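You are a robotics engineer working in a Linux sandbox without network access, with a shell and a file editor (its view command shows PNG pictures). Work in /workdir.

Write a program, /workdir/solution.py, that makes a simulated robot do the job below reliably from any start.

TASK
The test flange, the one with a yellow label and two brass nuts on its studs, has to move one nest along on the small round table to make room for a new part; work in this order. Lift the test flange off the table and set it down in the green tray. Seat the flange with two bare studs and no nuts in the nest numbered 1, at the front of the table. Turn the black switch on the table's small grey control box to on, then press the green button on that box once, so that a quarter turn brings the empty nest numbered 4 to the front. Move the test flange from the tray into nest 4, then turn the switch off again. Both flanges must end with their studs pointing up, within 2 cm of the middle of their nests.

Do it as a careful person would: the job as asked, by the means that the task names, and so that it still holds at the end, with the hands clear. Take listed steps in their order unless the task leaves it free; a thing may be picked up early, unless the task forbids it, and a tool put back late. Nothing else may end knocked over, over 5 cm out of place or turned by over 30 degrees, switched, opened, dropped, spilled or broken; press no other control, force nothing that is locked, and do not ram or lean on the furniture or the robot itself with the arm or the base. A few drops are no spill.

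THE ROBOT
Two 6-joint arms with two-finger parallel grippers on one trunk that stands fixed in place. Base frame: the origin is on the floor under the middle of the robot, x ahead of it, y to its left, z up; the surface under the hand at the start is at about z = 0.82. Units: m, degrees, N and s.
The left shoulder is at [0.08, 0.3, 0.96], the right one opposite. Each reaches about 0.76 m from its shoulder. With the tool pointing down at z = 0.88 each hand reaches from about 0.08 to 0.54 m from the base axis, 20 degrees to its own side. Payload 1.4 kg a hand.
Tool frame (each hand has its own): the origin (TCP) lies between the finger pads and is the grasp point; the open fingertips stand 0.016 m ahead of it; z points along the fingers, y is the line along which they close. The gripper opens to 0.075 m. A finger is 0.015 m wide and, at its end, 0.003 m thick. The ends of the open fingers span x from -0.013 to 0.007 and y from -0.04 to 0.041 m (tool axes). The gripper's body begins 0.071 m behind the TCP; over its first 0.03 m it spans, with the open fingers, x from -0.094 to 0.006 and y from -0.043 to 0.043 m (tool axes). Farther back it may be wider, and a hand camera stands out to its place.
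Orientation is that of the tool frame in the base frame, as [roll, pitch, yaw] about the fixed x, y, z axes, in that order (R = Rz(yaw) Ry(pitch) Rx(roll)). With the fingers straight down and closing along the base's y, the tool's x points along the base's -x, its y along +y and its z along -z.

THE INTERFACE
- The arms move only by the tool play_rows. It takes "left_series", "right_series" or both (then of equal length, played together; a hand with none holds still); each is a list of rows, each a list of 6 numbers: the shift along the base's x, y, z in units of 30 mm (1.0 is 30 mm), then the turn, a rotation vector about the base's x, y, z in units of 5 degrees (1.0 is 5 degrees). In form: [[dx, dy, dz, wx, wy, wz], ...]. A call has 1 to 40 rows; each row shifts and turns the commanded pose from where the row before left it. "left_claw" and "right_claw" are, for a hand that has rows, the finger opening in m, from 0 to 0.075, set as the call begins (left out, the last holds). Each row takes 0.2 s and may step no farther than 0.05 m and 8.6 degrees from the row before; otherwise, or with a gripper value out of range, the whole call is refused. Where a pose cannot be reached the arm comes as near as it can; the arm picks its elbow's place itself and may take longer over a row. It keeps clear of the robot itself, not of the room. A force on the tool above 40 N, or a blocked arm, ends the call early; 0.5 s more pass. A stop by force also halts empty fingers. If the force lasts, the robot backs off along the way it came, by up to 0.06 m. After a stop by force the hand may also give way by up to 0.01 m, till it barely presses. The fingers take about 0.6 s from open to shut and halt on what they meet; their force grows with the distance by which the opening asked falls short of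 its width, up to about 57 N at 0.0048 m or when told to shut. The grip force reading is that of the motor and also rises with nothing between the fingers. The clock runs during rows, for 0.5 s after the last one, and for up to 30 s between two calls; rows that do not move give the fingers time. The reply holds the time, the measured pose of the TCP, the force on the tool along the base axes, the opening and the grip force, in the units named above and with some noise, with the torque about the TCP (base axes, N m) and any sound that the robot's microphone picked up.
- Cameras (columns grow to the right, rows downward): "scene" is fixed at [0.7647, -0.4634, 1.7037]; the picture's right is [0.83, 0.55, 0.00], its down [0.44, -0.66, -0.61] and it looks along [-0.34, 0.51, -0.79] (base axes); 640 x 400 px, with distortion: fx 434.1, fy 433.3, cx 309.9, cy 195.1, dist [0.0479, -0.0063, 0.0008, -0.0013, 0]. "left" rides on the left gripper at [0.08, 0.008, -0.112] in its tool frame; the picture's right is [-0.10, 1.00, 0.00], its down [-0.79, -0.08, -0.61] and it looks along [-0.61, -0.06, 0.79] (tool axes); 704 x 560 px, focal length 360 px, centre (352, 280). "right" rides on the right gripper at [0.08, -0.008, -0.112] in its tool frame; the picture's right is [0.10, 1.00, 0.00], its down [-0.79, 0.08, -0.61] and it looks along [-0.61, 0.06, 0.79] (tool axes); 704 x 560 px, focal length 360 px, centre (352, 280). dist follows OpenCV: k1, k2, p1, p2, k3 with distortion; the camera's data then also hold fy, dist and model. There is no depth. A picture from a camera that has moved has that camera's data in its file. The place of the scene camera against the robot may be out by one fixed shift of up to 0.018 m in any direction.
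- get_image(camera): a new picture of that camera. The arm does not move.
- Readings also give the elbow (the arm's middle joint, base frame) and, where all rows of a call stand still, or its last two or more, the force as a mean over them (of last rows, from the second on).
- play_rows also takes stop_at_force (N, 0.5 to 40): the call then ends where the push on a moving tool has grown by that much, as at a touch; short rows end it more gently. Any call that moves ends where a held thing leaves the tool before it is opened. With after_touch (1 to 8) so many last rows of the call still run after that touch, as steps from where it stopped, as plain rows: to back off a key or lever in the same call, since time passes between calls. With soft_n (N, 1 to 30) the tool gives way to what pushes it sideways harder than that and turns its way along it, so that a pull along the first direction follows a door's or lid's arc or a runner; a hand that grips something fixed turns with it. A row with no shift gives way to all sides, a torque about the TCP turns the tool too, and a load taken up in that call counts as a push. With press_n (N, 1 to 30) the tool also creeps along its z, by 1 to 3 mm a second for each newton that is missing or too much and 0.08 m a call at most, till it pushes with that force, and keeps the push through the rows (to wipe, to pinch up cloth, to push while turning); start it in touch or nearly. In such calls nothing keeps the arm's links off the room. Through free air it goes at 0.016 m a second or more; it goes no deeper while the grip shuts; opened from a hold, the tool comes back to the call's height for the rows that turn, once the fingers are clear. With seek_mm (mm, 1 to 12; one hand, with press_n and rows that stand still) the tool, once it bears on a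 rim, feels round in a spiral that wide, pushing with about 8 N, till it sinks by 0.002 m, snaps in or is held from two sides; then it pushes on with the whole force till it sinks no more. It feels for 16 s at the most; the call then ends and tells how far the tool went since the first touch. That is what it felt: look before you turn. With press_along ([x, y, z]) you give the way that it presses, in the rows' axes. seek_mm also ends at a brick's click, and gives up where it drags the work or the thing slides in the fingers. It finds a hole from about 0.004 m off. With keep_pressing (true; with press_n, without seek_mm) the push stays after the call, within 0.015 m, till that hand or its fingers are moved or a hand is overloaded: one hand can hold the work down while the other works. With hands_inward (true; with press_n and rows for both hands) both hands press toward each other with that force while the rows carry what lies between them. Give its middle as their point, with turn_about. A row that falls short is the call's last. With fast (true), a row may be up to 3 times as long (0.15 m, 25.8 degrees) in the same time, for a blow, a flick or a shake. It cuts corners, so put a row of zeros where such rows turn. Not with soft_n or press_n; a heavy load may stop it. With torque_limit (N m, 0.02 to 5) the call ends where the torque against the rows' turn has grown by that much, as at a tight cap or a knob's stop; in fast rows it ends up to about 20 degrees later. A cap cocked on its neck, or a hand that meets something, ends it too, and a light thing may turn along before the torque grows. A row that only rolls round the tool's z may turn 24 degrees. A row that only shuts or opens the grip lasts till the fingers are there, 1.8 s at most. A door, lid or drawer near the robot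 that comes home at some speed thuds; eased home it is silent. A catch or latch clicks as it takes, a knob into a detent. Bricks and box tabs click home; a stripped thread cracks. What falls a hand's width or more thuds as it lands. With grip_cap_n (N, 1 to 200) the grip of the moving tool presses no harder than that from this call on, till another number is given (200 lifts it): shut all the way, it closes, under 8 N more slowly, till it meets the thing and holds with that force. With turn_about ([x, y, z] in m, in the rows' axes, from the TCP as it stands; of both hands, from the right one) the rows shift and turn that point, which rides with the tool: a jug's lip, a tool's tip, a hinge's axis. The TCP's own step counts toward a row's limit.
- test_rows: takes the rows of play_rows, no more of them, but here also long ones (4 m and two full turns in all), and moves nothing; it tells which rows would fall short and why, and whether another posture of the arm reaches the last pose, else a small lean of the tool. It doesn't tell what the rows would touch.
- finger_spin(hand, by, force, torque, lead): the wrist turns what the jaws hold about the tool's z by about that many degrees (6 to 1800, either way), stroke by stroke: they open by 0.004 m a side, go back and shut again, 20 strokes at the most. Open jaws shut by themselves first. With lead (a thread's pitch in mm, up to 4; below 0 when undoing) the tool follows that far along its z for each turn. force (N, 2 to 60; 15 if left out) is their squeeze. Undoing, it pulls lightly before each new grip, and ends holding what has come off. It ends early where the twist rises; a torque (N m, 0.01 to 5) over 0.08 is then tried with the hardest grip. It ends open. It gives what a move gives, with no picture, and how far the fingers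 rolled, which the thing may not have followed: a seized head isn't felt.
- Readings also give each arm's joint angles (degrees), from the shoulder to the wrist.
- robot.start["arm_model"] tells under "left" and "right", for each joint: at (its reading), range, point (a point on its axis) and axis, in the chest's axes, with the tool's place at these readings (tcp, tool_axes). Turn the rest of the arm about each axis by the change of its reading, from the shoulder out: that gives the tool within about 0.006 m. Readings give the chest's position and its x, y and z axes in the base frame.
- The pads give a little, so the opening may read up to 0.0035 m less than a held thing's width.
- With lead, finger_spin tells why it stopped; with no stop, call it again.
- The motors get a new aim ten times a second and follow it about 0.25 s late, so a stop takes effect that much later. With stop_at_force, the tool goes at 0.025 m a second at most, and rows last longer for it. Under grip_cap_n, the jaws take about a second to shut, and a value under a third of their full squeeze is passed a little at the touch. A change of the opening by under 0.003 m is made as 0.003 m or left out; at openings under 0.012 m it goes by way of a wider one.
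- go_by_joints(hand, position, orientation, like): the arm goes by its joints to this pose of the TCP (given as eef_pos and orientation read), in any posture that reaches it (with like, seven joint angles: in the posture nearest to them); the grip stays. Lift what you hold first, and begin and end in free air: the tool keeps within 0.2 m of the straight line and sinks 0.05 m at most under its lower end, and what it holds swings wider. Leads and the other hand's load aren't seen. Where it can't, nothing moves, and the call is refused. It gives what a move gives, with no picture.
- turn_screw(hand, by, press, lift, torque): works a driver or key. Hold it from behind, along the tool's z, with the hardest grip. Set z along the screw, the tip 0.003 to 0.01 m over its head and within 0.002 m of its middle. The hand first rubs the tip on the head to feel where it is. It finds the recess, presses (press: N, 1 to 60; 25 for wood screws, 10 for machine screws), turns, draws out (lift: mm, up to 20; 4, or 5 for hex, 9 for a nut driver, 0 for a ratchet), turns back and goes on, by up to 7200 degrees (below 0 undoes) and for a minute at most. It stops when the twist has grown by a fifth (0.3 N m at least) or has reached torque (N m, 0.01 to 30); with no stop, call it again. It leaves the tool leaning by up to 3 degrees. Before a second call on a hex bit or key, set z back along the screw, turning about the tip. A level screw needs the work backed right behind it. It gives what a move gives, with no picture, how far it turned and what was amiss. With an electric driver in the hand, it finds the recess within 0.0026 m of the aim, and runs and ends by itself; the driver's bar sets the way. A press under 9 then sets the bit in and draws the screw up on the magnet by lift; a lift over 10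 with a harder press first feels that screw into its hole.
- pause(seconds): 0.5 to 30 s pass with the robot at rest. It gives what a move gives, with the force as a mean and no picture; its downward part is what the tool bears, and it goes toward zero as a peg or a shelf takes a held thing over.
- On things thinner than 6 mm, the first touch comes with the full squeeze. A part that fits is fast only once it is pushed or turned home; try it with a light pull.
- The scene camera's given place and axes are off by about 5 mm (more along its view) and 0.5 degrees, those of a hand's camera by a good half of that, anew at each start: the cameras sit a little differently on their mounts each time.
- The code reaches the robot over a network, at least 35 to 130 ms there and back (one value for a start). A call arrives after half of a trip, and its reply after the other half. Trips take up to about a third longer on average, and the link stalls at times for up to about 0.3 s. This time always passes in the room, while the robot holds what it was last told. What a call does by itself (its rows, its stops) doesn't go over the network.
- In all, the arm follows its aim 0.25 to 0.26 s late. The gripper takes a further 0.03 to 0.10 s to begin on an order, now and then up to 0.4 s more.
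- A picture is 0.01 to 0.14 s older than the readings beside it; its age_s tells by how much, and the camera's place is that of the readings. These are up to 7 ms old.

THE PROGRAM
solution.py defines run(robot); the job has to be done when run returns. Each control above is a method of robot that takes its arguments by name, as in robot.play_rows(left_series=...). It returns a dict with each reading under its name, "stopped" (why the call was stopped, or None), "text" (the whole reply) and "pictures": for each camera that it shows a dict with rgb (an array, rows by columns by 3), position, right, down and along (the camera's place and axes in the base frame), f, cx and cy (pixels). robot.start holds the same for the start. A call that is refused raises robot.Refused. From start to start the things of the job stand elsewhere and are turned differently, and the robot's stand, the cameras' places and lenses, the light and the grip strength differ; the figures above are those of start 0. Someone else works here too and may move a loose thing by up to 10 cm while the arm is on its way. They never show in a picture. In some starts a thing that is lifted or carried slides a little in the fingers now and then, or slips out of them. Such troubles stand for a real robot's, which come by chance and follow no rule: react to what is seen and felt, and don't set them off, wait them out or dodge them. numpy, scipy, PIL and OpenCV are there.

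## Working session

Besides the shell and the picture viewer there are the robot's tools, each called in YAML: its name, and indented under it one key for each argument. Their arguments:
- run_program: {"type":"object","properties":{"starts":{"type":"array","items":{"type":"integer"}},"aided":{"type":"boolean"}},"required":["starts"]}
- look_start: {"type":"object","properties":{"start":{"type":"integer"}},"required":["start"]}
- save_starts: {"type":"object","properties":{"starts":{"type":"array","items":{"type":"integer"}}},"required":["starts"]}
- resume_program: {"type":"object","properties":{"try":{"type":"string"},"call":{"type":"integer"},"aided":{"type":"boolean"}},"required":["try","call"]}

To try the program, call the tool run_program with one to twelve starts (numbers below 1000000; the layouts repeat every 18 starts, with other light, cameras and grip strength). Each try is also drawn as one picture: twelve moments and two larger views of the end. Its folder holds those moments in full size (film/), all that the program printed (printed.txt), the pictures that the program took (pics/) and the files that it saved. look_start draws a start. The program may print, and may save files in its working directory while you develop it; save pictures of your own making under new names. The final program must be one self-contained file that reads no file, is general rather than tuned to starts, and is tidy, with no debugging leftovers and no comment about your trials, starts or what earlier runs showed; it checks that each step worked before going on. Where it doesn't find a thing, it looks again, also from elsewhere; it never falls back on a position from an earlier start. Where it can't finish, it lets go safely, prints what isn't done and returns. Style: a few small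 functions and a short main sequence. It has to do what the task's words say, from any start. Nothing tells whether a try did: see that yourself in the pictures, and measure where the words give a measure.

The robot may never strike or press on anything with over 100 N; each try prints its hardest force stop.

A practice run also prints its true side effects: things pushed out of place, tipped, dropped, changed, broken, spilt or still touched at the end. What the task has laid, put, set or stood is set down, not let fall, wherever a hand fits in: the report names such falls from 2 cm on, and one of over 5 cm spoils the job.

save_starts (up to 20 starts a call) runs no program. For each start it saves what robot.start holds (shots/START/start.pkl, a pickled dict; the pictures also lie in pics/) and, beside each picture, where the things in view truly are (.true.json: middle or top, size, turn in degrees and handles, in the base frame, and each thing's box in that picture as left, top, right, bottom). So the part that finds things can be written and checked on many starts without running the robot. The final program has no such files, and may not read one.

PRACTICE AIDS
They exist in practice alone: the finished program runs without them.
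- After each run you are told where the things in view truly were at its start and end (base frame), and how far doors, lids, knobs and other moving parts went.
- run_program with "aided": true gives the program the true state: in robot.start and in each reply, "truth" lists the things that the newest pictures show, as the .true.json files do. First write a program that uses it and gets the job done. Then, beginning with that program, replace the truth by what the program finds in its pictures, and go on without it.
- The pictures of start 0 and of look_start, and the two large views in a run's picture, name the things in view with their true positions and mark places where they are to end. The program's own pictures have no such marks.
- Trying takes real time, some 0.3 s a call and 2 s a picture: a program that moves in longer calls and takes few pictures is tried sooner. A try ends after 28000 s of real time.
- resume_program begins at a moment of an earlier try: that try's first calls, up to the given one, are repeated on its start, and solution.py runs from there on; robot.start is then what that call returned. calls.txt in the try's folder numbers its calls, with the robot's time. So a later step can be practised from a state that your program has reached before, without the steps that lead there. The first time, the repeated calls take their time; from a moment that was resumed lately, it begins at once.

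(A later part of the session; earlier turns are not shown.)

```bash
cd /workdir/dev && ls && cat build.sh && cat s1_geom.py s2_vis.py
```

```text
arm.py
build.sh
clean.py
devlib.py
dv.py
e1.py
e2.py
explib.py
kin.py
m1.py
s1_geom.py
s2_vis.py
s3_arm.py
s4_cell.py
s5_task.py
sheet.py
shim.py
t1.py
t10.py
t2.py
t3.py
t4.py
t5.py
t6.py
t7.py
t8.py
t9.py
tune.py
vis.py
#!/bin/bash
cd /workdir/dev; cat s1_geom.py s2_vis.py s3_arm.py s4_cell.py s5_task.py > clean.py
if [ "$1" == clean ]; then cp clean.py ../solution.py; else cat clean.py shim.py $1 > ../solution.py; fi
python3 -c "import ast;ast.parse(open('../solution.py').read())"
"""Moves the test flange one nest along on the round table and seats the bare flange in its place.

Things are found by fitting their outlines to the edges in a picture. The round table is the common
landmark for the three cameras. The arms are soft, so each aim allows for the load on the hand.
"""
from dataclasses import dataclass
from functools import partial
from itertools import product

import cv2
import numpy as np
from numpy.linalg import inv, norm
from scipy.spatial import ConvexHull
from scipy.spatial.transform import Rotation

BENCH, TRAY_FLOOR, TRAY_RIM, BOX_TOP, TABLE_TOP = 0.82, 0.823, 0.86, 0.86, 0.888
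TABLE_RADIUS, NEST_RADIUS = 0.19, 0.128
TRAY_HALF = np.array([0.13, 0.095])
STUD, STUD_TOP, GRIP_HEIGHT = 0.046, 0.034, 0.029
BUTTON = np.array([0.0, -0.061, 0.009])
OFF, ON = 45.0, -45.0
TRAVEL_HEIGHT = 0.96
OPEN, AJAR = 0.075, 0.04


class Stuck(Exception):
    """A step cannot be finished."""


# ---------------------------------------------------------------- poses (4 x 4, single or stacked)

def pose(p=(0, 0, 0), R=np.eye(3)):
    T = np.zeros(np.broadcast_shapes(np.shape(p)[:-1], np.shape(R)[:-2]) + (4, 4))
    T[..., :3, :3], T[..., :3, 3], T[..., 3, 3] = R, p, 1
    return T


def turn(axes, angles):
    return Rotation.from_euler(axes, angles, degrees=True).as_matrix()


def flat(x, y, z, yaw=0.0):
    return pose((x, y, z), turn("z", yaw))


def hand_pose(p, heading, lean):
    """Fingers down and then leaned outward toward the heading, closing level."""
    return pose(p, turn("ZY", np.stack(np.broadcast_arrays(heading, 180.0 - np.asarray(lean)), -1)))


def apply(T, X):
    return np.asarray(X, float) @ np.swapaxes(T[..., :3, :3], -1, -2) + (T[:3, 3] if T.ndim == 2 else T[:, None, :3, 3])


def nudge(T, d):
    return pose(T[:3, 3] + d[:3], Rotation.from_rotvec(d[3:]).as_matrix() @ T[:3, :3])


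def gap(A, B):
    return np.r_[A[:3, 3] - B[:3, 3], Rotation.from_matrix(A[:3, :3] @ B[:3, :3].T).as_rotvec()]


def lifted(T, dz):
    return pose((0, 0, dz)) @ T


def apart(A, B):
    return norm(A[:2, 3] - B[:2, 3])


def yaw_of(T):
    return np.degrees(np.arctan2(T[1, 0], T[0, 0]))


def tilt_of(T):
    return np.degrees(np.arccos(np.clip(T[2, 2], -1, 1)))


def spread(across, height, tilt, yaw):
    return np.r_[across, across, height, np.radians([tilt, tilt, yaw])]


# ---------------------------------------------------------------- outlines
# An edge is a row of point (3), direction (3) and sign (1: darker on its left, -1: lighter, 0: either).
# A model gives the edges of a thing that show from an eye point, both in the thing's own frame.

def circle(x, y, r, n=72):
    a = np.arange(n) * 2 * np.pi / n
    return np.c_[x + r * np.cos(a), y + r * np.sin(a)]


def oblong(x, y, length, width, yaw=0.0):
    corners = np.array([[-1, -1, 0], [1, -1, 0], [1, 1, 0], [-1, 1, 0]]) * [length / 2, width / 2, 0]
    return apply(flat(x, y, 0, yaw), corners)[:, :2]


def hull(*parts):
    points = np.vstack(parts)
    return points[ConvexHull(points).vertices]


def loop(xy, z, step, sign=1):
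    xy = np.vstack([xy, xy[:1]])
    s = np.r_[0, np.cumsum(norm(np.diff(xy, axis=0), axis=1))]
    n = max(4, round(s[-1] / step))
    at = (np.arange(n) + 0.5) * s[-1] / n
    a, b = (np.c_[np.interp(at + e, s, xy[:, 0]), np.interp(at + e, s, xy[:, 1])] for e in (-1e-4, 1e-4))
    return np.c_[(a + b) / 2, np.full(n, z), (b - a) / norm(b - a, axis=1)[:, None], np.zeros(n), np.full(n, sign)]


def placed(T, edges):
    return np.c_[apply(T, edges[:, :3]), edges[:, 3:6] @ T[:3, :3].T, edges[:, 6]]


def side(edges, eye, way, least=0.0):
    """The part of a loop that faces the eye (way 1) or faces away from it (way -1)."""
    to = eye[:2] - edges[:, :2]
    return edges[way * (to[:, 0] * edges[:, 4] - to[:, 1] * edges[:, 3]) > least * norm(to, axis=1)]


def uprights(xy, heights, eye, sign=1):
    """The left and right borders of an upright prism."""
    to = xy - eye[:2]
    ahead = to.mean(0)
    bearing = to @ [ahead[1], -ahead[0]] / (to @ ahead)
    return np.array([[*xy[i], z, 0, 0, k, sign] for k, i in ((1, bearing.argmax()), (-1, bearing.argmin())) for z in heights])


def not_behind(edges, eye, x, radius, height):
    """The edges that a post at (x, 0) does not hide."""
    ray = eye - edges[:, :3]
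    t = (([x, 0] - edges[:, :2]) * ray[:, :2]).sum(1) / (ray[:, :2] ** 2).sum(1)
    near = edges[:, :3] + t[:, None] * ray
    return edges[(t < 0) | (norm(near[:, :2] - [x, 0], axis=1) > radius) | (near[:, 2] > height)]


PLATE = hull(circle(0, 0, 0.0355), circle(STUD, 0, 0.013), circle(-STUD, 0, 0.013))
FINGER = np.array([[-0.035, 0.002, -0.014], [-0.0064, 0.0006, 0.016], [0.006, 0.0006, 0.016],
                   [0.006, 0.0031, 0.016], [0.006, 0.006, -0.004], [0.006, 0.015, -0.03]])


def flange_model(eye, nuts):
    hole = circle(0, 0, 0.024)
    plate = np.vstack([side(loop(PLATE, 0.0055, 0.005, 0), eye, -1), side(loop(PLATE, 0, 0.005), eye, 1),
                       side(loop(hole, 0.0058, 0.005, 0), eye, 1), side(loop(hole, 0, 0.005, -1), eye, -1, 0.5)])
    parts = []
    for x in (STUD, -STUD):
        plate = not_behind(plate, eye, x, 0.006, STUD_TOP)
        parts += [uprights(circle(x, 0, 0.005), np.linspace(0.018 if nuts else 0.011, 0.031, 6), eye, 0),
                  side(loop(circle(x, 0, 0.0045), STUD_TOP, 0.003, 0), eye, -1, 0.3)]
        if nuts:
            plate = not_behind(plate, eye, x, 0.011, 0.016)
            parts.append(side(loop(circle(x, 0, 0.0098, 6), 0.006, 0.0033), eye, 1, 0.2))
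    return np.vstack([plate] + parts)


def ring_model(eye):
    """The dark ring that shows in an empty nest."""
    return np.vstack([loop(circle(0, 0, 0.034), 0, 0.006), loop(circle(0, 0, 0.024), 0, 0.006, -1)])


def table_model(eye):
    quarter = [loop(oblong(-0.066, 0, 0.022, 0.022), 0, 0.0055)]
    for a, b in product((1, -1), repeat=2):
        quarter.append(loop(oblong(a * 0.029 - NEST_RADIUS, b * 0.038, 0.007, 0.028, a * b * 29), 0.001, 0.007))
    quarters = [placed(flat(0, 0, 0, yaw), np.vstack(quarter)) for yaw in (0, 90, 180, 270)]
    return np.vstack(quarters + [loop(circle(0, 0, TABLE_RADIUS, 180), -0.0005, 0.012, 0), loop(circle(0, 0, 0.03), 0.001, 0.008)])


def tray_model(eye):
    rim, foot = (hull(*[circle(x, y, 0.014) for x, y in oblong(0, 0, *(2 * TRAY_HALF - less))]) for less in (0.029, 0.037))
    return np.vstack([side(loop(rim, TRAY_RIM - BENCH, 0.008), eye, -1), side(loop(foot, 0, 0.008), eye, 1)])


def box_model(eye):
    """Display, labels, button and the foot of the switch, about the axis of the switch."""
    button = circle(*BUTTON[:2], 0.0108)
    return np.vstack([loop(oblong(0.0533, -0.0272, 0.0196, 0.0888), 0, 0.005),
                      loop(oblong(-0.0265, 0, 0.0104, 0.046), 0, 0.006, -1),
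                      loop(oblong(-0.0223, BUTTON[1], 0.0104, 0.042), 0, 0.006, -1),
                      side(loop(button, 0.0083, 0.003), eye, -1), side(loop(button, 0.0016, 0.003), eye, 1),
                      side(loop(circle(0, 0, 0.0133), 0.002, 0.003), eye, 1)])


def blade_model(eye):
    blade = oblong(0, 0, 0.0296, 0.0074)
    return np.vstack([side(loop(blade, 0.0226, 0.002), eye, -1), uprights(blade, np.linspace(0.014, 0.021, 5), eye)])


def fingers_model(eye):
    edges = []
    for k in (1, -1):
        corners = (FINGER + [0, OPEN / 2, 0]) * [1, k, 1]
        for a, b, n in zip(corners, corners[1:], (10, 4, 2, 7, 8)):
            edges += [[*(a + (i + 0.5) / n * (b - a)), *((b - a) / norm(b - a)), -k] for i in range(n)]
    return np.array(edges)


# ---------------------------------------------------------------- fitting outlines to pictures

@dataclass
class Fit:
    pose: np.ndarray
    support: float
    shown: float


def camera_pose(picture):
    axes = np.array([picture["right"], picture["down"], picture["along"]]).T
    return pose(picture["position"], Rotation.from_matrix(axes).as_matrix())


class View:
    """A picture with its camera's pose, its gradients, and a mask of where it shows the room."""

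    def __init__(self, picture, T, green=False):
        self.picture, self.T = picture, T
        self.K = np.array([[picture["f"], 0, picture["cx"] - 0.5], [0, picture.get("fy", picture["f"]), picture["cy"] - 0.5], [0, 0, 1]])
        rgb = cv2.undistort(np.ascontiguousarray(picture["rgb"], np.uint8), self.K, np.array(picture.get("dist", np.zeros(5)), float))
        self.colour = np.log(cv2.GaussianBlur(np.float32(rgb), (0, 0), 0.8) + 20)
        shade = np.maximum(self.colour[..., 0], self.colour[..., 2]) - self.colour[..., 1] if green else self.colour.min(2)
        self.gx, self.gy = cv2.Sobel(shade, -1, 1, 0, scale=0.125), cv2.Sobel(shade, -1, 0, 1, scale=0.125)
        self.free = np.pad(np.ones(np.subtract(shade.shape, 6), np.uint8), 3)

    def green(self):
        """The same view with the edges of green things only."""
        view = View(self.picture, self.T, green=True)
        view.free = self.free
        return view

    def hide(self, points):
        outline = [cv2.convexHull(np.int32(self.project(points)))]
        cv2.fillPoly(self.free, outline, 0)
        cv2.polylines(self.free, outline, True, 0, 7)

    def eye(self, T):
        return apply(inv(T), self.T[:3, 3])

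    def project(self, X):
        c = (X - self.T[:3, 3]) @ self.T[:3, :3]
        return c[..., :2] / np.maximum(c[..., 2:], 0.01) * self.K.diagonal()[:2] + self.K[:2, 2]

    def ground(self, uv, z):
        ray = self.T[:3, :3] @ inv(self.K) @ [*uv, 1]
        return self.T[:3, 3] + ray * (z - self.T[2, 3]) / ray[2]

    def normals(self, X, D):
        uv = self.project(X)
        d = self.project(X + 1e-4 * D) - uv
        return uv, d[..., ::-1] * [-1, 1] / (norm(d, axis=-1, keepdims=True) + 1e-12)

    @staticmethod
    def sample(image, uv):
        grid = np.float32(uv).reshape(len(uv), -1, 2)
        return cv2.remap(image, grid, None, cv2.INTER_LINEAR).reshape(uv.shape[:-1] + image.shape[2:])

    def match(self, edges, reach):
        """For each edge: pixel, normal, offset to the best edge of the picture, its merit, and whether it shows."""
        uv, n = self.normals(edges[:, :3], edges[:, 3:6])
        offsets = np.arange(-2 * reach, 2 * reach + 0.01, 0.25 if reach < 3 else 0.5)
        line = uv[:, None] + offsets[:, None] * n[:, None]
        gx, gy = self.sample(self.gx, line), self.sample(self.gy, line)
        g = gx * n[:, :1] + gy * n[:, 1:]
        g = np.where(edges[:, 6:] == 0, np.abs(g), g * edges[:, 6:]).clip(0)
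        peak = np.pad((g[:, 1:-1] >= g[:, :-2]) & (g[:, 1:-1] > g[:, 2:]), ((0, 0), (1, 1))) * self.sample(self.free, line)
        size = np.hypot(gx, gy) + 1e-6
        merit = peak * g ** 2 / (size ** 2 + 0.02 ** 2) * (g / size) ** 4 * np.exp(-0.5 * (offsets / reach) ** 2)
        best = np.argmax(merit * np.sqrt(g), 1)
        return uv, n, offsets[best], merit[np.arange(len(edges)), best], self.sample(self.free, uv) > 0

    def support(self, model, T, reach=1.0):
        *_, merit, shown = self.match(placed(T, model(self.eye(T))), reach)
        return merit[shown].sum() / max(1, shown.sum()), shown.mean()

    def refine(self, model, T, prior, sigma, reach):
        """Pulls the model onto the picture's edges from up to about reach pixels away."""
        for reach in np.geomspace(reach, 1, 7):
            edges = placed(T, model(self.eye(T)))
            uv, n, offset, merit, shown = self.match(edges, reach)
            slope = np.stack([((self.project(edges[:, :3] + 1e-5 * e) - uv) * n).sum(1) / 1e-5 for e in np.eye(3)], 1)
            J, step = np.c_[slope, np.cross(edges[:, :3] - T[:3, 3], slope)], np.zeros(6)
            for _ in range(4):
                w = shown * merit / (1 + ((offset - J @ step) / (0.6 * reach)) ** 2) / max(1.5, reach) ** 2
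                step = np.linalg.solve(J.T @ (J * w[:, None]) + np.diag(sigma ** -2.0), J.T @ (w * offset) - gap(T, prior) / sigma ** 2)
            T = nudge(T, step)
        return Fit(T, *self.support(model, T))

    def edge_maps(self, reach):
        """How clearly an edge of each of 16 directions lies within reach of each pixel: signed, then unsigned."""
        size = np.hypot(self.gx, self.gy) + 1e-6
        strength = self.free * size ** 2 / (size ** 2 + 0.025 ** 2)
        disc = cv2.getStructuringElement(cv2.MORPH_ELLIPSE, (2 * reach + 1,) * 2)
        maps = []
        for a in np.arange(16) * np.pi / 8:
            along = ((self.gx * np.cos(a) + self.gy * np.sin(a)) / size).clip(0) ** 16
            maps.append(cv2.blur(cv2.dilate(np.float32(strength * along), disc), (reach | 1,) * 2))
        signed = np.array(maps)
        unsigned = np.maximum(signed, np.roll(signed, 8, 0))
        return np.concatenate([m - 0.7 * m.mean(0) for m in (signed, unsigned)]) * self.free

    def best_nudges(self, maps, model, T, nudges, count):
        edges = model(self.eye(T))
        edges = edges[np.linspace(0, len(edges) - 1, min(len(edges), 130)).astype(int)]
        scores = []
        for part in np.array_split(nudges, 1 + len(nudges) // 3000):
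            poses = pose(T[:3, 3] + part[:, :3], Rotation.from_rotvec(part[:, 3:]).as_matrix() @ T[:3, :3])
            ways = edges[:, 3:6] * np.where(edges[:, 6:] < 0, -1, 1) @ np.swapaxes(poses[:, :3, :3], 1, 2)
            uv, n = self.normals(apply(poses, edges[:, :3]), ways)
            k = np.rint(np.arctan2(n[..., 1], n[..., 0]) * 8 / np.pi).astype(int) % 16 + 16 * (edges[:, 6] == 0)
            u, v = (np.rint(uv[..., i]).clip(0, maps.shape[2 - i] - 1).astype(int) for i in (0, 1))
            scores.extend(maps[k, v, u].mean(1))
        return [(scores[i], nudge(T, nudges[i])) for i in np.argsort(scores)[:-count - 1:-1]]

    def search(self, model, guess, span, yaws=(0,), slack=0.004, samples=20000):
        """The best fits within span of the guess, turned by each of the yaws; the best comes first."""
        rng = np.random.default_rng(0)
        reach = int(np.clip(round(slack * self.K[0, 0] / norm(self.eye(guess))), 1, 8))
        maps, rough, distinct = self.edge_maps(reach), [], []
        for yaw in yaws:
            prior = pose(guess[:3, 3], turn("z", yaw) @ guess[:3, :3])
            nudges = rng.uniform(-1, 1, (samples // len(yaws), 6)) * span
            rough += [(score, T, prior) for score, T in self.best_nudges(maps, model, prior, nudges, 60)]
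        for score, T, prior in sorted(rough, key=lambda r: -r[0]):
            if len(distinct) < 24 and all(apart(T, U) > 2 * slack or abs(yaw_of(T) - yaw_of(U)) > 10 for _, U, _ in distinct):
                distinct.append((score, T, prior))
        for i, (score, T, prior) in enumerate(distinct):
            for scale in (1, 0.7, 0.5):
                nudges = rng.normal(size=(200, 6)) * scale * np.minimum(span / 2, spread(slack, slack, 1.7, 3.5))
                (score, T), = self.best_nudges(maps, model, T, np.vstack([np.zeros(6), nudges]), 1)
            distinct[i] = score, T, prior
        fits = [self.refine(model, T, prior, 0.7 * span, reach) for _, T, prior in sorted(distinct, key=lambda r: -r[0])[:6]]
        return sorted(fits, key=lambda fit: -fit.support * fit.shown)
```

```bash
cd /workdir/dev && cat s3_arm.py s4_cell.py
```

```text
# ---------------------------------------------------------------- one arm

GIVE = (1 / 80, 1 / 80, 1 / 10, 1 / 10, 1 / 10)  # rad per N m, from the shoulder's pitch to the tool's roll
FINGER_HULL = np.vstack([FINGER, [[0.007, 0.034, -0.058], [-0.075, 0.002, -0.058], [-0.075, 0.034, -0.058]]])
BODY_HULL = np.array(list(product((0.007, -0.094), (-0.075, 0.075), (-0.058, -0.085))))


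class Arm:
    """Poses are those of the fingers in the room: the pose that the motors read, times self.bias."""

    def __init__(self, robot, hand):
        self.robot, self.hand, self.state = robot, hand, robot.start
        self.bias, self.load = np.eye(4), None
        self.aim = self.target = self.read()
        model = robot.start["arm_model"][hand]
        points = np.array(model["point"]) + robot.start["chest position"]
        axis = np.array(model["axis"][5])
        wrist = points[5] + (points[6] - points[5]) @ axis * axis
        self.base = np.r_[points[0, :2], points[1, 2]]
        self.links = [norm(b - a) for a, b in zip([self.base, *points[[1, 3, 4]]], [*points[[1, 3, 4]], wrist])]
        self.wrist = np.array(model["tool_axes"]) @ (wrist - model["tcp"] - robot.start["chest position"])
        picture = robot.start["pictures"][hand]
        self.mount = inv(self.read()) @ camera_pose(picture)
        fingers = View(picture, self.mount).refine(fingers_model, np.eye(4), np.eye(4), spread(0.003, 0.003, 0.3, 0.3), 9)
        self.lens = inv(fingers.pose) @ self.mount if fingers.support > 0.5 else self.mount

    def reading(self, name):
        return self.state[f"{self.hand}_{name}"]

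    def read(self):
        return pose(self.reading("eef_pos"), turn("xyz", self.reading("orientation")))

    def tool(self):
        return self.read() @ self.bias

    def holds(self):
        return self.reading("opening") > 0.003

    def bearing(self, p):
        return np.degrees(np.arctan2(p[..., 1] - self.base[1], p[..., 0] - self.base[0]))

    def posture(self, T):
        """For stacked poses: whether the arm reaches them with room to spare, and its joints' places and axes."""
        T = T @ inv(self.bias)
        offset, upper, fore, hand = self.links
        wrist, z = apply(T, [self.wrist])[:, 0], T[:, :3, 2]
        out = (wrist - self.base) * [1, 1, 0]
        out /= norm(out, axis=1)[:, None]
        across = np.cross([0, 0, 1], out)
        aside = (z * across).sum(1)
        link = (z - aside[:, None] * across) / np.sqrt(1 - aside ** 2 + 1e-9)[:, None]
        shoulder, knuckle = self.base + offset * out, wrist - hand * link
        u, h = ((knuckle - shoulder) * out).sum(1), knuckle[:, 2] - shoulder[:, 2]
        bend = np.arccos(((u ** 2 + h ** 2 - upper ** 2 - fore ** 2) / (2 * upper * fore)).clip(-1, 1))
        rise = np.arctan2(u, h) - np.arctan2(fore * np.sin(bend), upper + fore * np.cos(bend))
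        elbow = shoulder + upper * (np.sin(rise)[:, None] * out + np.cos(rise)[:, None] * [0, 0, 1])
        pitch = np.degrees(np.pi - np.arctan2((link * out).sum(1), -link[:, 2]) - rise - bend) - 13.75
        swing = np.cross(across, link)
        reached = ((np.abs(np.degrees(bend) - 85) < 71) & (np.abs(pitch) < 83) & (np.abs(aside) < 0.9)
                   & ((swing * T[:, :3, 0]).sum(1) > -0.2) & (u > 0.03))
        return reached, [(shoulder, across), (elbow, across), (knuckle, across), (wrist, swing), (wrist, z)]

    def reaches(self, T):
        return self.posture(T[None])[0][0]

    def raised(self, T, height):
        """The pose raised to at least that height, and drawn back as far as the arm's reach asks."""
        back = np.r_[self.base[:2] - T[:2, 3], 0]
        for distance in np.arange(0, 0.1, 0.004):
            U = pose(distance * back / norm(back)) @ lifted(T, max(0.0, height - T[2, 3]))
            if self.reaches(U):
                return U
        return lifted(T, max(0.0, height - T[2, 3]))

    def aim_for(self, T):
        """The pose to command so that the joints give way to T under the load (upward force, point on the tool)."""
        aim = T @ inv(self.bias)
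        if self.load:
            force, point = self.load
            for give, (pivot, axis) in reversed(list(zip(GIVE, self.posture(T[None])[1]))):
                torque = np.cross(apply(T, point) - pivot[0], [0, 0, force]) @ axis[0]
                aim = pose(pivot[0], Rotation.from_rotvec(-give * torque * axis[0]).as_matrix()) @ pose(-pivot[0]) @ aim
        return aim

    def play(self, aims, step=0.03, claw=None, rest=0):
        """Runs the commanded pose through the aims; false if the move ended early."""
        rows = []
        for aim in aims:
            d = gap(aim, self.aim)
            n = int(np.ceil(max(norm(d[:3]) / step, norm(d[3:]) / (3.5 * step), 1e-9)))
            rows += [list(np.r_[d[:3] / 0.03, np.degrees(d[3:]) / 5] / n)] * n
            self.aim = aim
        rows += [[0.0] * 6] * rest
        grip = {} if claw is None else {f"{self.hand}_claw": claw}
        for first in range(0, len(rows), 40):
            self.state = self.robot.play_rows(**{f"{self.hand}_series": rows[first:first + 40]}, **grip)
            if self.state["stopped"] or norm(gap(self.read(), self.aim)[:3]) > 0.03 and not self.load and first + 40 >= len(rows):
                self.recover()
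                return False
        return True

    def recover(self):
        """After a move that ended early, commands a known pose a little above the hand."""
        if not self.holds():
            self.load = None
        self.target = self.raised(self.tool(), self.tool()[2, 3] + 0.015)
        self.aim = self.aim_for(self.target)
        angles = Rotation.from_matrix(self.aim[:3, :3]).as_euler("xyz", degrees=True)
        try:
            self.state = self.robot.go_by_joints(hand=self.hand, position=list(self.aim[:3, 3]), orientation=list(angles),
                                                 like=self.reading("joint angles"))
        except self.robot.Refused:
            self.target = self.tool()
            self.aim = self.aim_for(self.target)

    def move(self, *targets, **how):
        self.target = targets[-1]
        return self.play([self.aim_for(T) for T in targets], **how)

    def travel(self, T, **how):
        """Goes to T by way of the travel height, unless it is close by."""
        near = norm(gap(T, self.target) * [1, 1, 0, 0.15, 0.15, 0.15]) < 0.025
        return self.move(*([] if near else [self.raised(U, TRAVEL_HEIGHT) for U in (self.target, T)]), T, **how)

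    def settle(self, tolerance=0.0012):
        """Takes out what friction has left between the hand and its target."""
        for _ in range(5):
            d = gap(self.target @ inv(self.bias), self.read())
            if norm(d[:3]) < tolerance:
                break
            if norm(gap(nudge(self.aim, d), self.aim_for(self.target))[:3]) > 0.025 or not self.play([nudge(self.aim, d)]):
                return False
        return True

    def fingers(self, opening):
        return self.play([], claw=opening, rest=3)

    def look(self):
        picture = self.robot.get_image(camera=self.hand)["pictures"][self.hand]
        view = View(picture, self.lens)
        for k in (1, -1):
            view.hide((FINGER_HULL + [0, self.reading("opening") / 2, 0]) * [1, k, 1])
        view.hide(BODY_HULL)
        view.T = camera_pose(picture) @ inv(self.mount) @ self.bias @ self.lens
        return view

    def correct(self, view, seen, true):
        """Sets the bias so that a landmark appears where it truly is."""
        change = true @ inv(seen)
        view.T, self.target = change @ view.T, change @ self.target
        self.bias = inv(self.read()) @ change @ self.tool()

    def vantage(self, p, distance, height, lean, swing=0.0):
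        """A pose from which the hand's camera sees the point p."""
        heading = self.bearing(p) + swing
        spot = np.r_[p[:2] - distance * turn("z", heading)[:2, 0], height]
        poses = hand_pose(spot, heading, np.arange(lean, 60, 2.0))
        return self.raised(poses[self.posture(poses)[0].argmax()], height)

    def park(self):
        self.travel(hand_pose([0.33, 1.1 * self.base[1], 1.02], 0, 25))


# ---------------------------------------------------------------- the work cell: where things are

@dataclass
class Flange:
    name: str
    nuts: bool
    weight: float
    pose: np.ndarray = None

    @property
    def model(self):
        return partial(flange_model, nuts=self.nuts)


def outside(T, half, points):
    """How far the points lie outside an upright oblong block; negative within it."""
    q = np.abs((points[..., :2] - T[:2, 3]) @ T[:2, :2]) - half
    return norm(q.clip(0), axis=-1) + q.max(-1).clip(None, 0)


def first_good(fits, least):
    return next((fit.pose for fit in fits if fit.support > least and fit.shown > 0.4), None)


class Cell:
    def __init__(self, robot):
        self.robot = robot
        self.arms = [Arm(robot, "left"), Arm(robot, "right")]
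        self.test, self.bare = Flange("test flange", True, 2.3), Flange("bare flange", False, 2.1)
        self.table = self.tray = self.box = None
        self.scene_shift = np.eye(4)

    def scene(self, picture=None):
        picture = picture or self.robot.get_image(camera="scene")["pictures"]["scene"]
        return View(picture, self.scene_shift @ camera_pose(picture))

    def arm_for(self, T):
        return min(self.arms, key=lambda arm: norm(arm.base[:2] - T[:2, 3]))

    def nest(self, quarters=0):
        """The nest that stands so many quarter turns on from the front, as the pose of a flange in it."""
        return self.table @ flat(0, 0, 0, 90 * quarters) @ flat(-NEST_RADIUS, 0, 0, 90)

    def floor_at(self, T):
        if apart(T, self.table) < TABLE_RADIUS and T[2, 3] > TRAY_RIM:
            return TABLE_TOP
        return TRAY_FLOOR if self.tray is not None and outside(self.tray, TRAY_HALF, T[:3, 3]) < 0 else BENCH

    def align(self, arm, view):
        """Corrects the arm's bias on the round table; false if the table does not show."""
        seen = first_good(view.search(table_model, self.table, spread(0.015, 0.012, 2, 3), slack=0.005, samples=4000), 0.4)
        if seen is None:
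            seen = first_good(view.search(table_model, self.table, spread(0.05, 0.04, 6, 7), slack=0.007), 0.4)
        if seen is not None:
            arm.correct(view, seen, self.table)
        return seen is not None

    def find_table(self):
        """Finds the round table and brings all three cameras into line with it."""
        views = (self.scene(picture) for picture in (self.robot.start["pictures"]["scene"], None))
        for view in views:
            rough = first_good(view.search(table_model, flat(0.75, 0, TABLE_TOP), spread(0.25, 0.001, 0.3, 6), (-12, 0, 12), 0.007, 50000), 0.35)
            if rough is not None:
                break
            for arm in self.arms:
                arm.park()
        else:
            raise Stuck("the round table is not to be seen")
        rough = view.refine(table_model, rough, rough, spread(0.03, 0.012, 0.5, 3), 1.5).pose
        sights = [self.sight_table(arm, flat(*rough[:2, 3], TABLE_TOP, yaw_of(rough))) for arm in self.arms]
        levelled = []
        for arm, (view, seen) in zip(self.arms, sights):
            pivot = apply(arm.tool(), arm.wrist)
            levelled.append(pivot + turn("z", yaw_of(rough)) @ seen[:3, :3].T @ (seen[:3, 3] - pivot))
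        self.table = flat(*np.mean(levelled, 0)[:2], TABLE_TOP, yaw_of(rough))
        self.scene_shift = pose(self.table[:3, 3] - rough[:3, 3])
        for arm, (view, seen) in zip(self.arms, sights):
            arm.correct(view, seen, self.table)
        return [view for view, _ in sights]

    def sight_table(self, arm, guess):
        for distance, height in ((0.34, 1.02), (0.30, 1.05), (0.38, 1.0)):
            arm.travel(arm.vantage(guess[:3, 3], distance, height, 30), rest=1)
            view = arm.look()
            seen = first_good(view.search(table_model, guess, spread(0.055, 0.045, 6, 7), slack=0.007, samples=50000), 0.45)
            if seen is not None:
                return view, seen
        raise Stuck(f"the {arm.hand} hand does not see the round table")

    def views(self, arm, near):
        """Ever new views of a place: from the scene camera with the arms away, then from the arm's camera."""
        for each in self.arms:
            each.park()
        yield self.scene()
        for distance, swing in ((0.10, 0), (0.16, 30), (0.16, -30), (0.02, 0)):
            arm.travel(arm.vantage(near[:3, 3], distance, near[2, 3] + 0.18, 10, swing), rest=1)
            yield arm.look()

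    def spot_tray(self, view, guess=None):
        view = view.green()
        if guess is not None:
            fits = view.search(tray_model, guess, spread(0.015, 0.006, 1, 4), slack=0.004, samples=2000)
            return first_good(fits, 0.4)
        green = view.colour[..., 1] - np.maximum(view.colour[..., 0], view.colour[..., 2]) > 0.15
        count, _, stats, middles = cv2.connectedComponentsWithStats(np.uint8(green))
        if count < 2:
            return None
        x, y, _ = view.ground(middles[1 + stats[1:, cv2.CC_STAT_AREA].argmax()], BENCH + 0.015)
        return first_good(view.search(tray_model, flat(x, y, BENCH), spread(0.07, 0.003, 0.5, 5), range(0, 180, 10), 0.007, 30000), 0.35)

    def spot_box(self, view, guess=None):
        if guess is not None:
            return first_good(view.search(box_model, guess, spread(0.025, 0.015, 3, 4), slack=0.003, samples=8000), 0.45)
        fits = view.search(box_model, flat(0.6, -0.2, BOX_TOP), spread(0.25, 0.003, 0.5, 7), (-14, 0, 14), 0.004, 60000)
        colours = [view.sample(view.colour, view.project(apply(fit.pose, [BUTTON])))[0] for fit in fits]
        return first_good([fit for fit, (r, g, b) in zip(fits, colours) if g > max(r, b) + 0.1], 0.4)

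    def is_flange(self, view, flange, fit):
        """Whether a fit lies where this flange can lie, and has brass nuts or none as it should."""
        T = fit.pose
        if abs(T[2, 3] - self.floor_at(T)) > 0.02 or apply(inv(self.table), T[:3, 3])[0] > 0.02:
            return False
        eye = view.eye(T)
        nuts = np.vstack([side(loop(circle(x, 0, 0.008), z, 0.004), eye, 1) for x in (STUD, -STUD) for z in (0.009, 0.012)])
        around = loop(PLATE * 1.2, 0, 0.01)
        warmth = [np.median(view.sample(view.colour, view.project(apply(T, e[:, :3]))) @ [1, 0, -1]) for e in (nuts, around)]
        return (warmth[0] - warmth[1] > 0.2) == flange.nuts

    def spot_flange(self, view, flange, guess):
        """The flange close to where it is thought to be."""
        fits = view.search(flange.model, guess, spread(0.02, 0.01, 2.5, 8), slack=0.003, samples=6000)
        return first_good([fit for fit in fits if self.is_flange(view, flange, fit)], 0.42)

    def seek_flange(self, view, flange, near, within):
        """The flange anywhere within that distance, turned any way, on the bench, in the tray or on the round table."""
        fits = []
        for z in (BENCH, TABLE_TOP):
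            fits += view.search(flange.model, flat(*near[:2, 3], z), spread(within, 0.004, 1.5, 6), range(0, 180, 12), 0.004, int(2e6 * within ** 2))
        fits.sort(key=lambda fit: -fit.support * fit.shown)
        return first_good([fit for fit in fits if self.is_flange(view, flange, fit)], 0.42)

    def find(self, what, spot, near, first_views):
        """Tries spot on the views at hand and then on new ones."""
        for views in (first_views, self.views(self.arm_for(near), near)):
            for view in views:
                found = spot(view)
                if found is not None:
                    return found
        raise Stuck(f"the {what} is not to be seen")

    def survey(self):
        views = self.find_table() + [self.scene(self.robot.start["pictures"]["scene"])]
        front, bench = self.nest(), self.table @ flat(-0.32, 0, BENCH - TABLE_TOP)
        self.tray = self.find("green tray", self.spot_tray, bench @ flat(0, 0.2, 0), views[2:])
        self.box = self.find("control box", self.spot_box, bench @ flat(0.1, -0.2, 0), views[:0:-1])
        self.test.pose = self.find(self.test.name, partial(self.seek_flange, flange=self.test, near=front, within=0.1), front, views)
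        self.bare.pose = self.find(self.bare.name, partial(self.seek_flange, flange=self.bare, near=bench, within=0.22), bench, views[:0:-1])

    def room(self, points, flange):
        """How far each row of points keeps from the furniture and from the flange that is not being moved."""
        other = self.bare if flange is self.test else self.test
        tray, z = outside(self.tray, TRAY_HALF, points), points[..., 2]
        blocks = [(np.abs(tray + 0.003) - 0.003, TRAY_RIM), (tray, TRAY_FLOOR),
                  (norm(points[..., :2] - self.table[:2, 3], axis=-1) - TABLE_RADIUS, TABLE_TOP),
                  (outside(self.box @ flat(0.012, -0.025, 0), [0.056, 0.066], points), BOX_TOP + 0.025),
                  (outside(other.pose, [0.055, 0.03], points), other.pose[2, 3] + STUD_TOP),
                  (points[..., 0] - 0.13, 1.0)]
        return np.min([z - BENCH] + [np.maximum(away - 0.01, z - top) for away, top in blocks], axis=(0, -1))


# ---------------------------------------------------------------- choosing grips and places

HAND = np.array([[0.006, k * y, z] for k in (1, -1) for y, z in ((0.024, 0.016), (0.026, 0), (0.032, -0.015), (0.04, -0.03), (0.054, -0.058), (0.05, -0.085))]
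                + [[x, 0, -0.121] for x in (0.03, 0.045, 0.06, 0.072)]
                + [[x, y, z] for x, z in ((0.088, -0.108), (0.1, -0.124), (0.072, -0.121)) for y in (-0.02, 0.02)])


def hand_costs(cell, arm, flange, poses):
    """Infinite where the hand cannot be; else the higher, the tighter and the more askew it is."""
    costs = np.full(len(poses), np.inf)
    reached = arm.posture(poses)[0]
    T = poses[reached]
    room = cell.room(apply(T, HAND), flange)
    askew = np.abs(T[:, :3, 1] @ [0, 0, 1]) + np.abs(np.sin(np.arctan2(-T[:, 0, 1], T[:, 1, 1]) - np.radians(arm.bearing(T[:, :3, 3]))))
    costs[reached] = np.where(room > 0.002, (0.011 - room).clip(0) / 0.003 + 2 * askew, np.inf)
    return costs


def rocked(T, angle):
    """The flange stood on one long side by that angle, which lifts the hand's camera clear."""
    return lifted(T, 0.0355 * abs(np.sin(np.radians(angle)))) @ pose(R=turn("x", angle))


def nest_places(cell):
    options = list(product((0, 180), (0, 6, -6, 15, -15, 30, -30, 50, -50, 70, -70), (0, 5, -5, 10, -10)))
    poses = [rocked(cell.nest() @ flat(0, 0, 0, half + yaw), rock) for half, yaw, rock in options]
    return np.array(poses), np.array([abs(yaw) / 2 + abs(rock) / 2 for _, yaw, rock in options])


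def tray_places(cell):
    shifts = np.array(list(product(np.arange(-0.075, 0.08, 0.0125), np.arange(-0.0375, 0.04, 0.0125), [TRAY_FLOOR - BENCH])))
    poses, costs = [], []
    for yaw, rock in product(range(0, 360, 10), (0, 5, -5, 10, -10, 15, -15)):
        T = flat(*cell.tray[:2, 3], BENCH, yaw_of(cell.tray)) @ pose(shifts) @ rocked(flat(0, 0, 0, yaw), rock)
        rim = apply(T, np.c_[PLATE, np.zeros(len(PLATE))][::4])
        margin = np.minimum(-outside(cell.tray, TRAY_HALF - 0.005, rim), norm(rim[..., :2] - cell.table[:2, 3], axis=-1) - TABLE_RADIUS).min(1)
        poses.append(T[margin > 0.012])
        costs.append(((0.03 - margin).clip(0) / 0.005 + norm(shifts, axis=1) / 0.1 + abs(rock) / 4)[margin > 0.012])
    return np.concatenate(poses), np.concatenate(costs)


def best_place(cell, arm, flange, held, places):
    """The cost and the pose of the hand for setting down a flange that it holds at the pose held."""
    poses = places[0] @ inv(held)
    costs = places[1] + hand_costs(cell, arm, flange, poses)
    return costs.min(), poses[costs.argmin()]


def best_grip(cell, arm, flange):
    """A pose of the hand on one of the studs with which it can also reach the front nest."""
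    T = flange.pose
    end, swing, lean = np.array(list(product((STUD, -STUD), range(-70, 71, 7), range(30, 74, 2)))).T
    local = hand_pose(np.c_[end, 0 * end, 0 * end + GRIP_HEIGHT], arm.bearing(T[:3, 3]) - yaw_of(T) + swing, lean)
    costs = hand_costs(cell, arm, flange, T @ local) + lean / 5
    best, least, places = None, np.inf, nest_places(cell)
    for i in np.argsort(costs):
        if costs[i] >= least:
            break
        total = costs[i] + min(60, best_place(cell, arm, flange, inv(local[i]), places)[0])
        if total < least:
            best, least = T @ local[i], total
    if best is None:
        raise Stuck(f"the {flange.name} lies out of the hand's reach")
    return best
```

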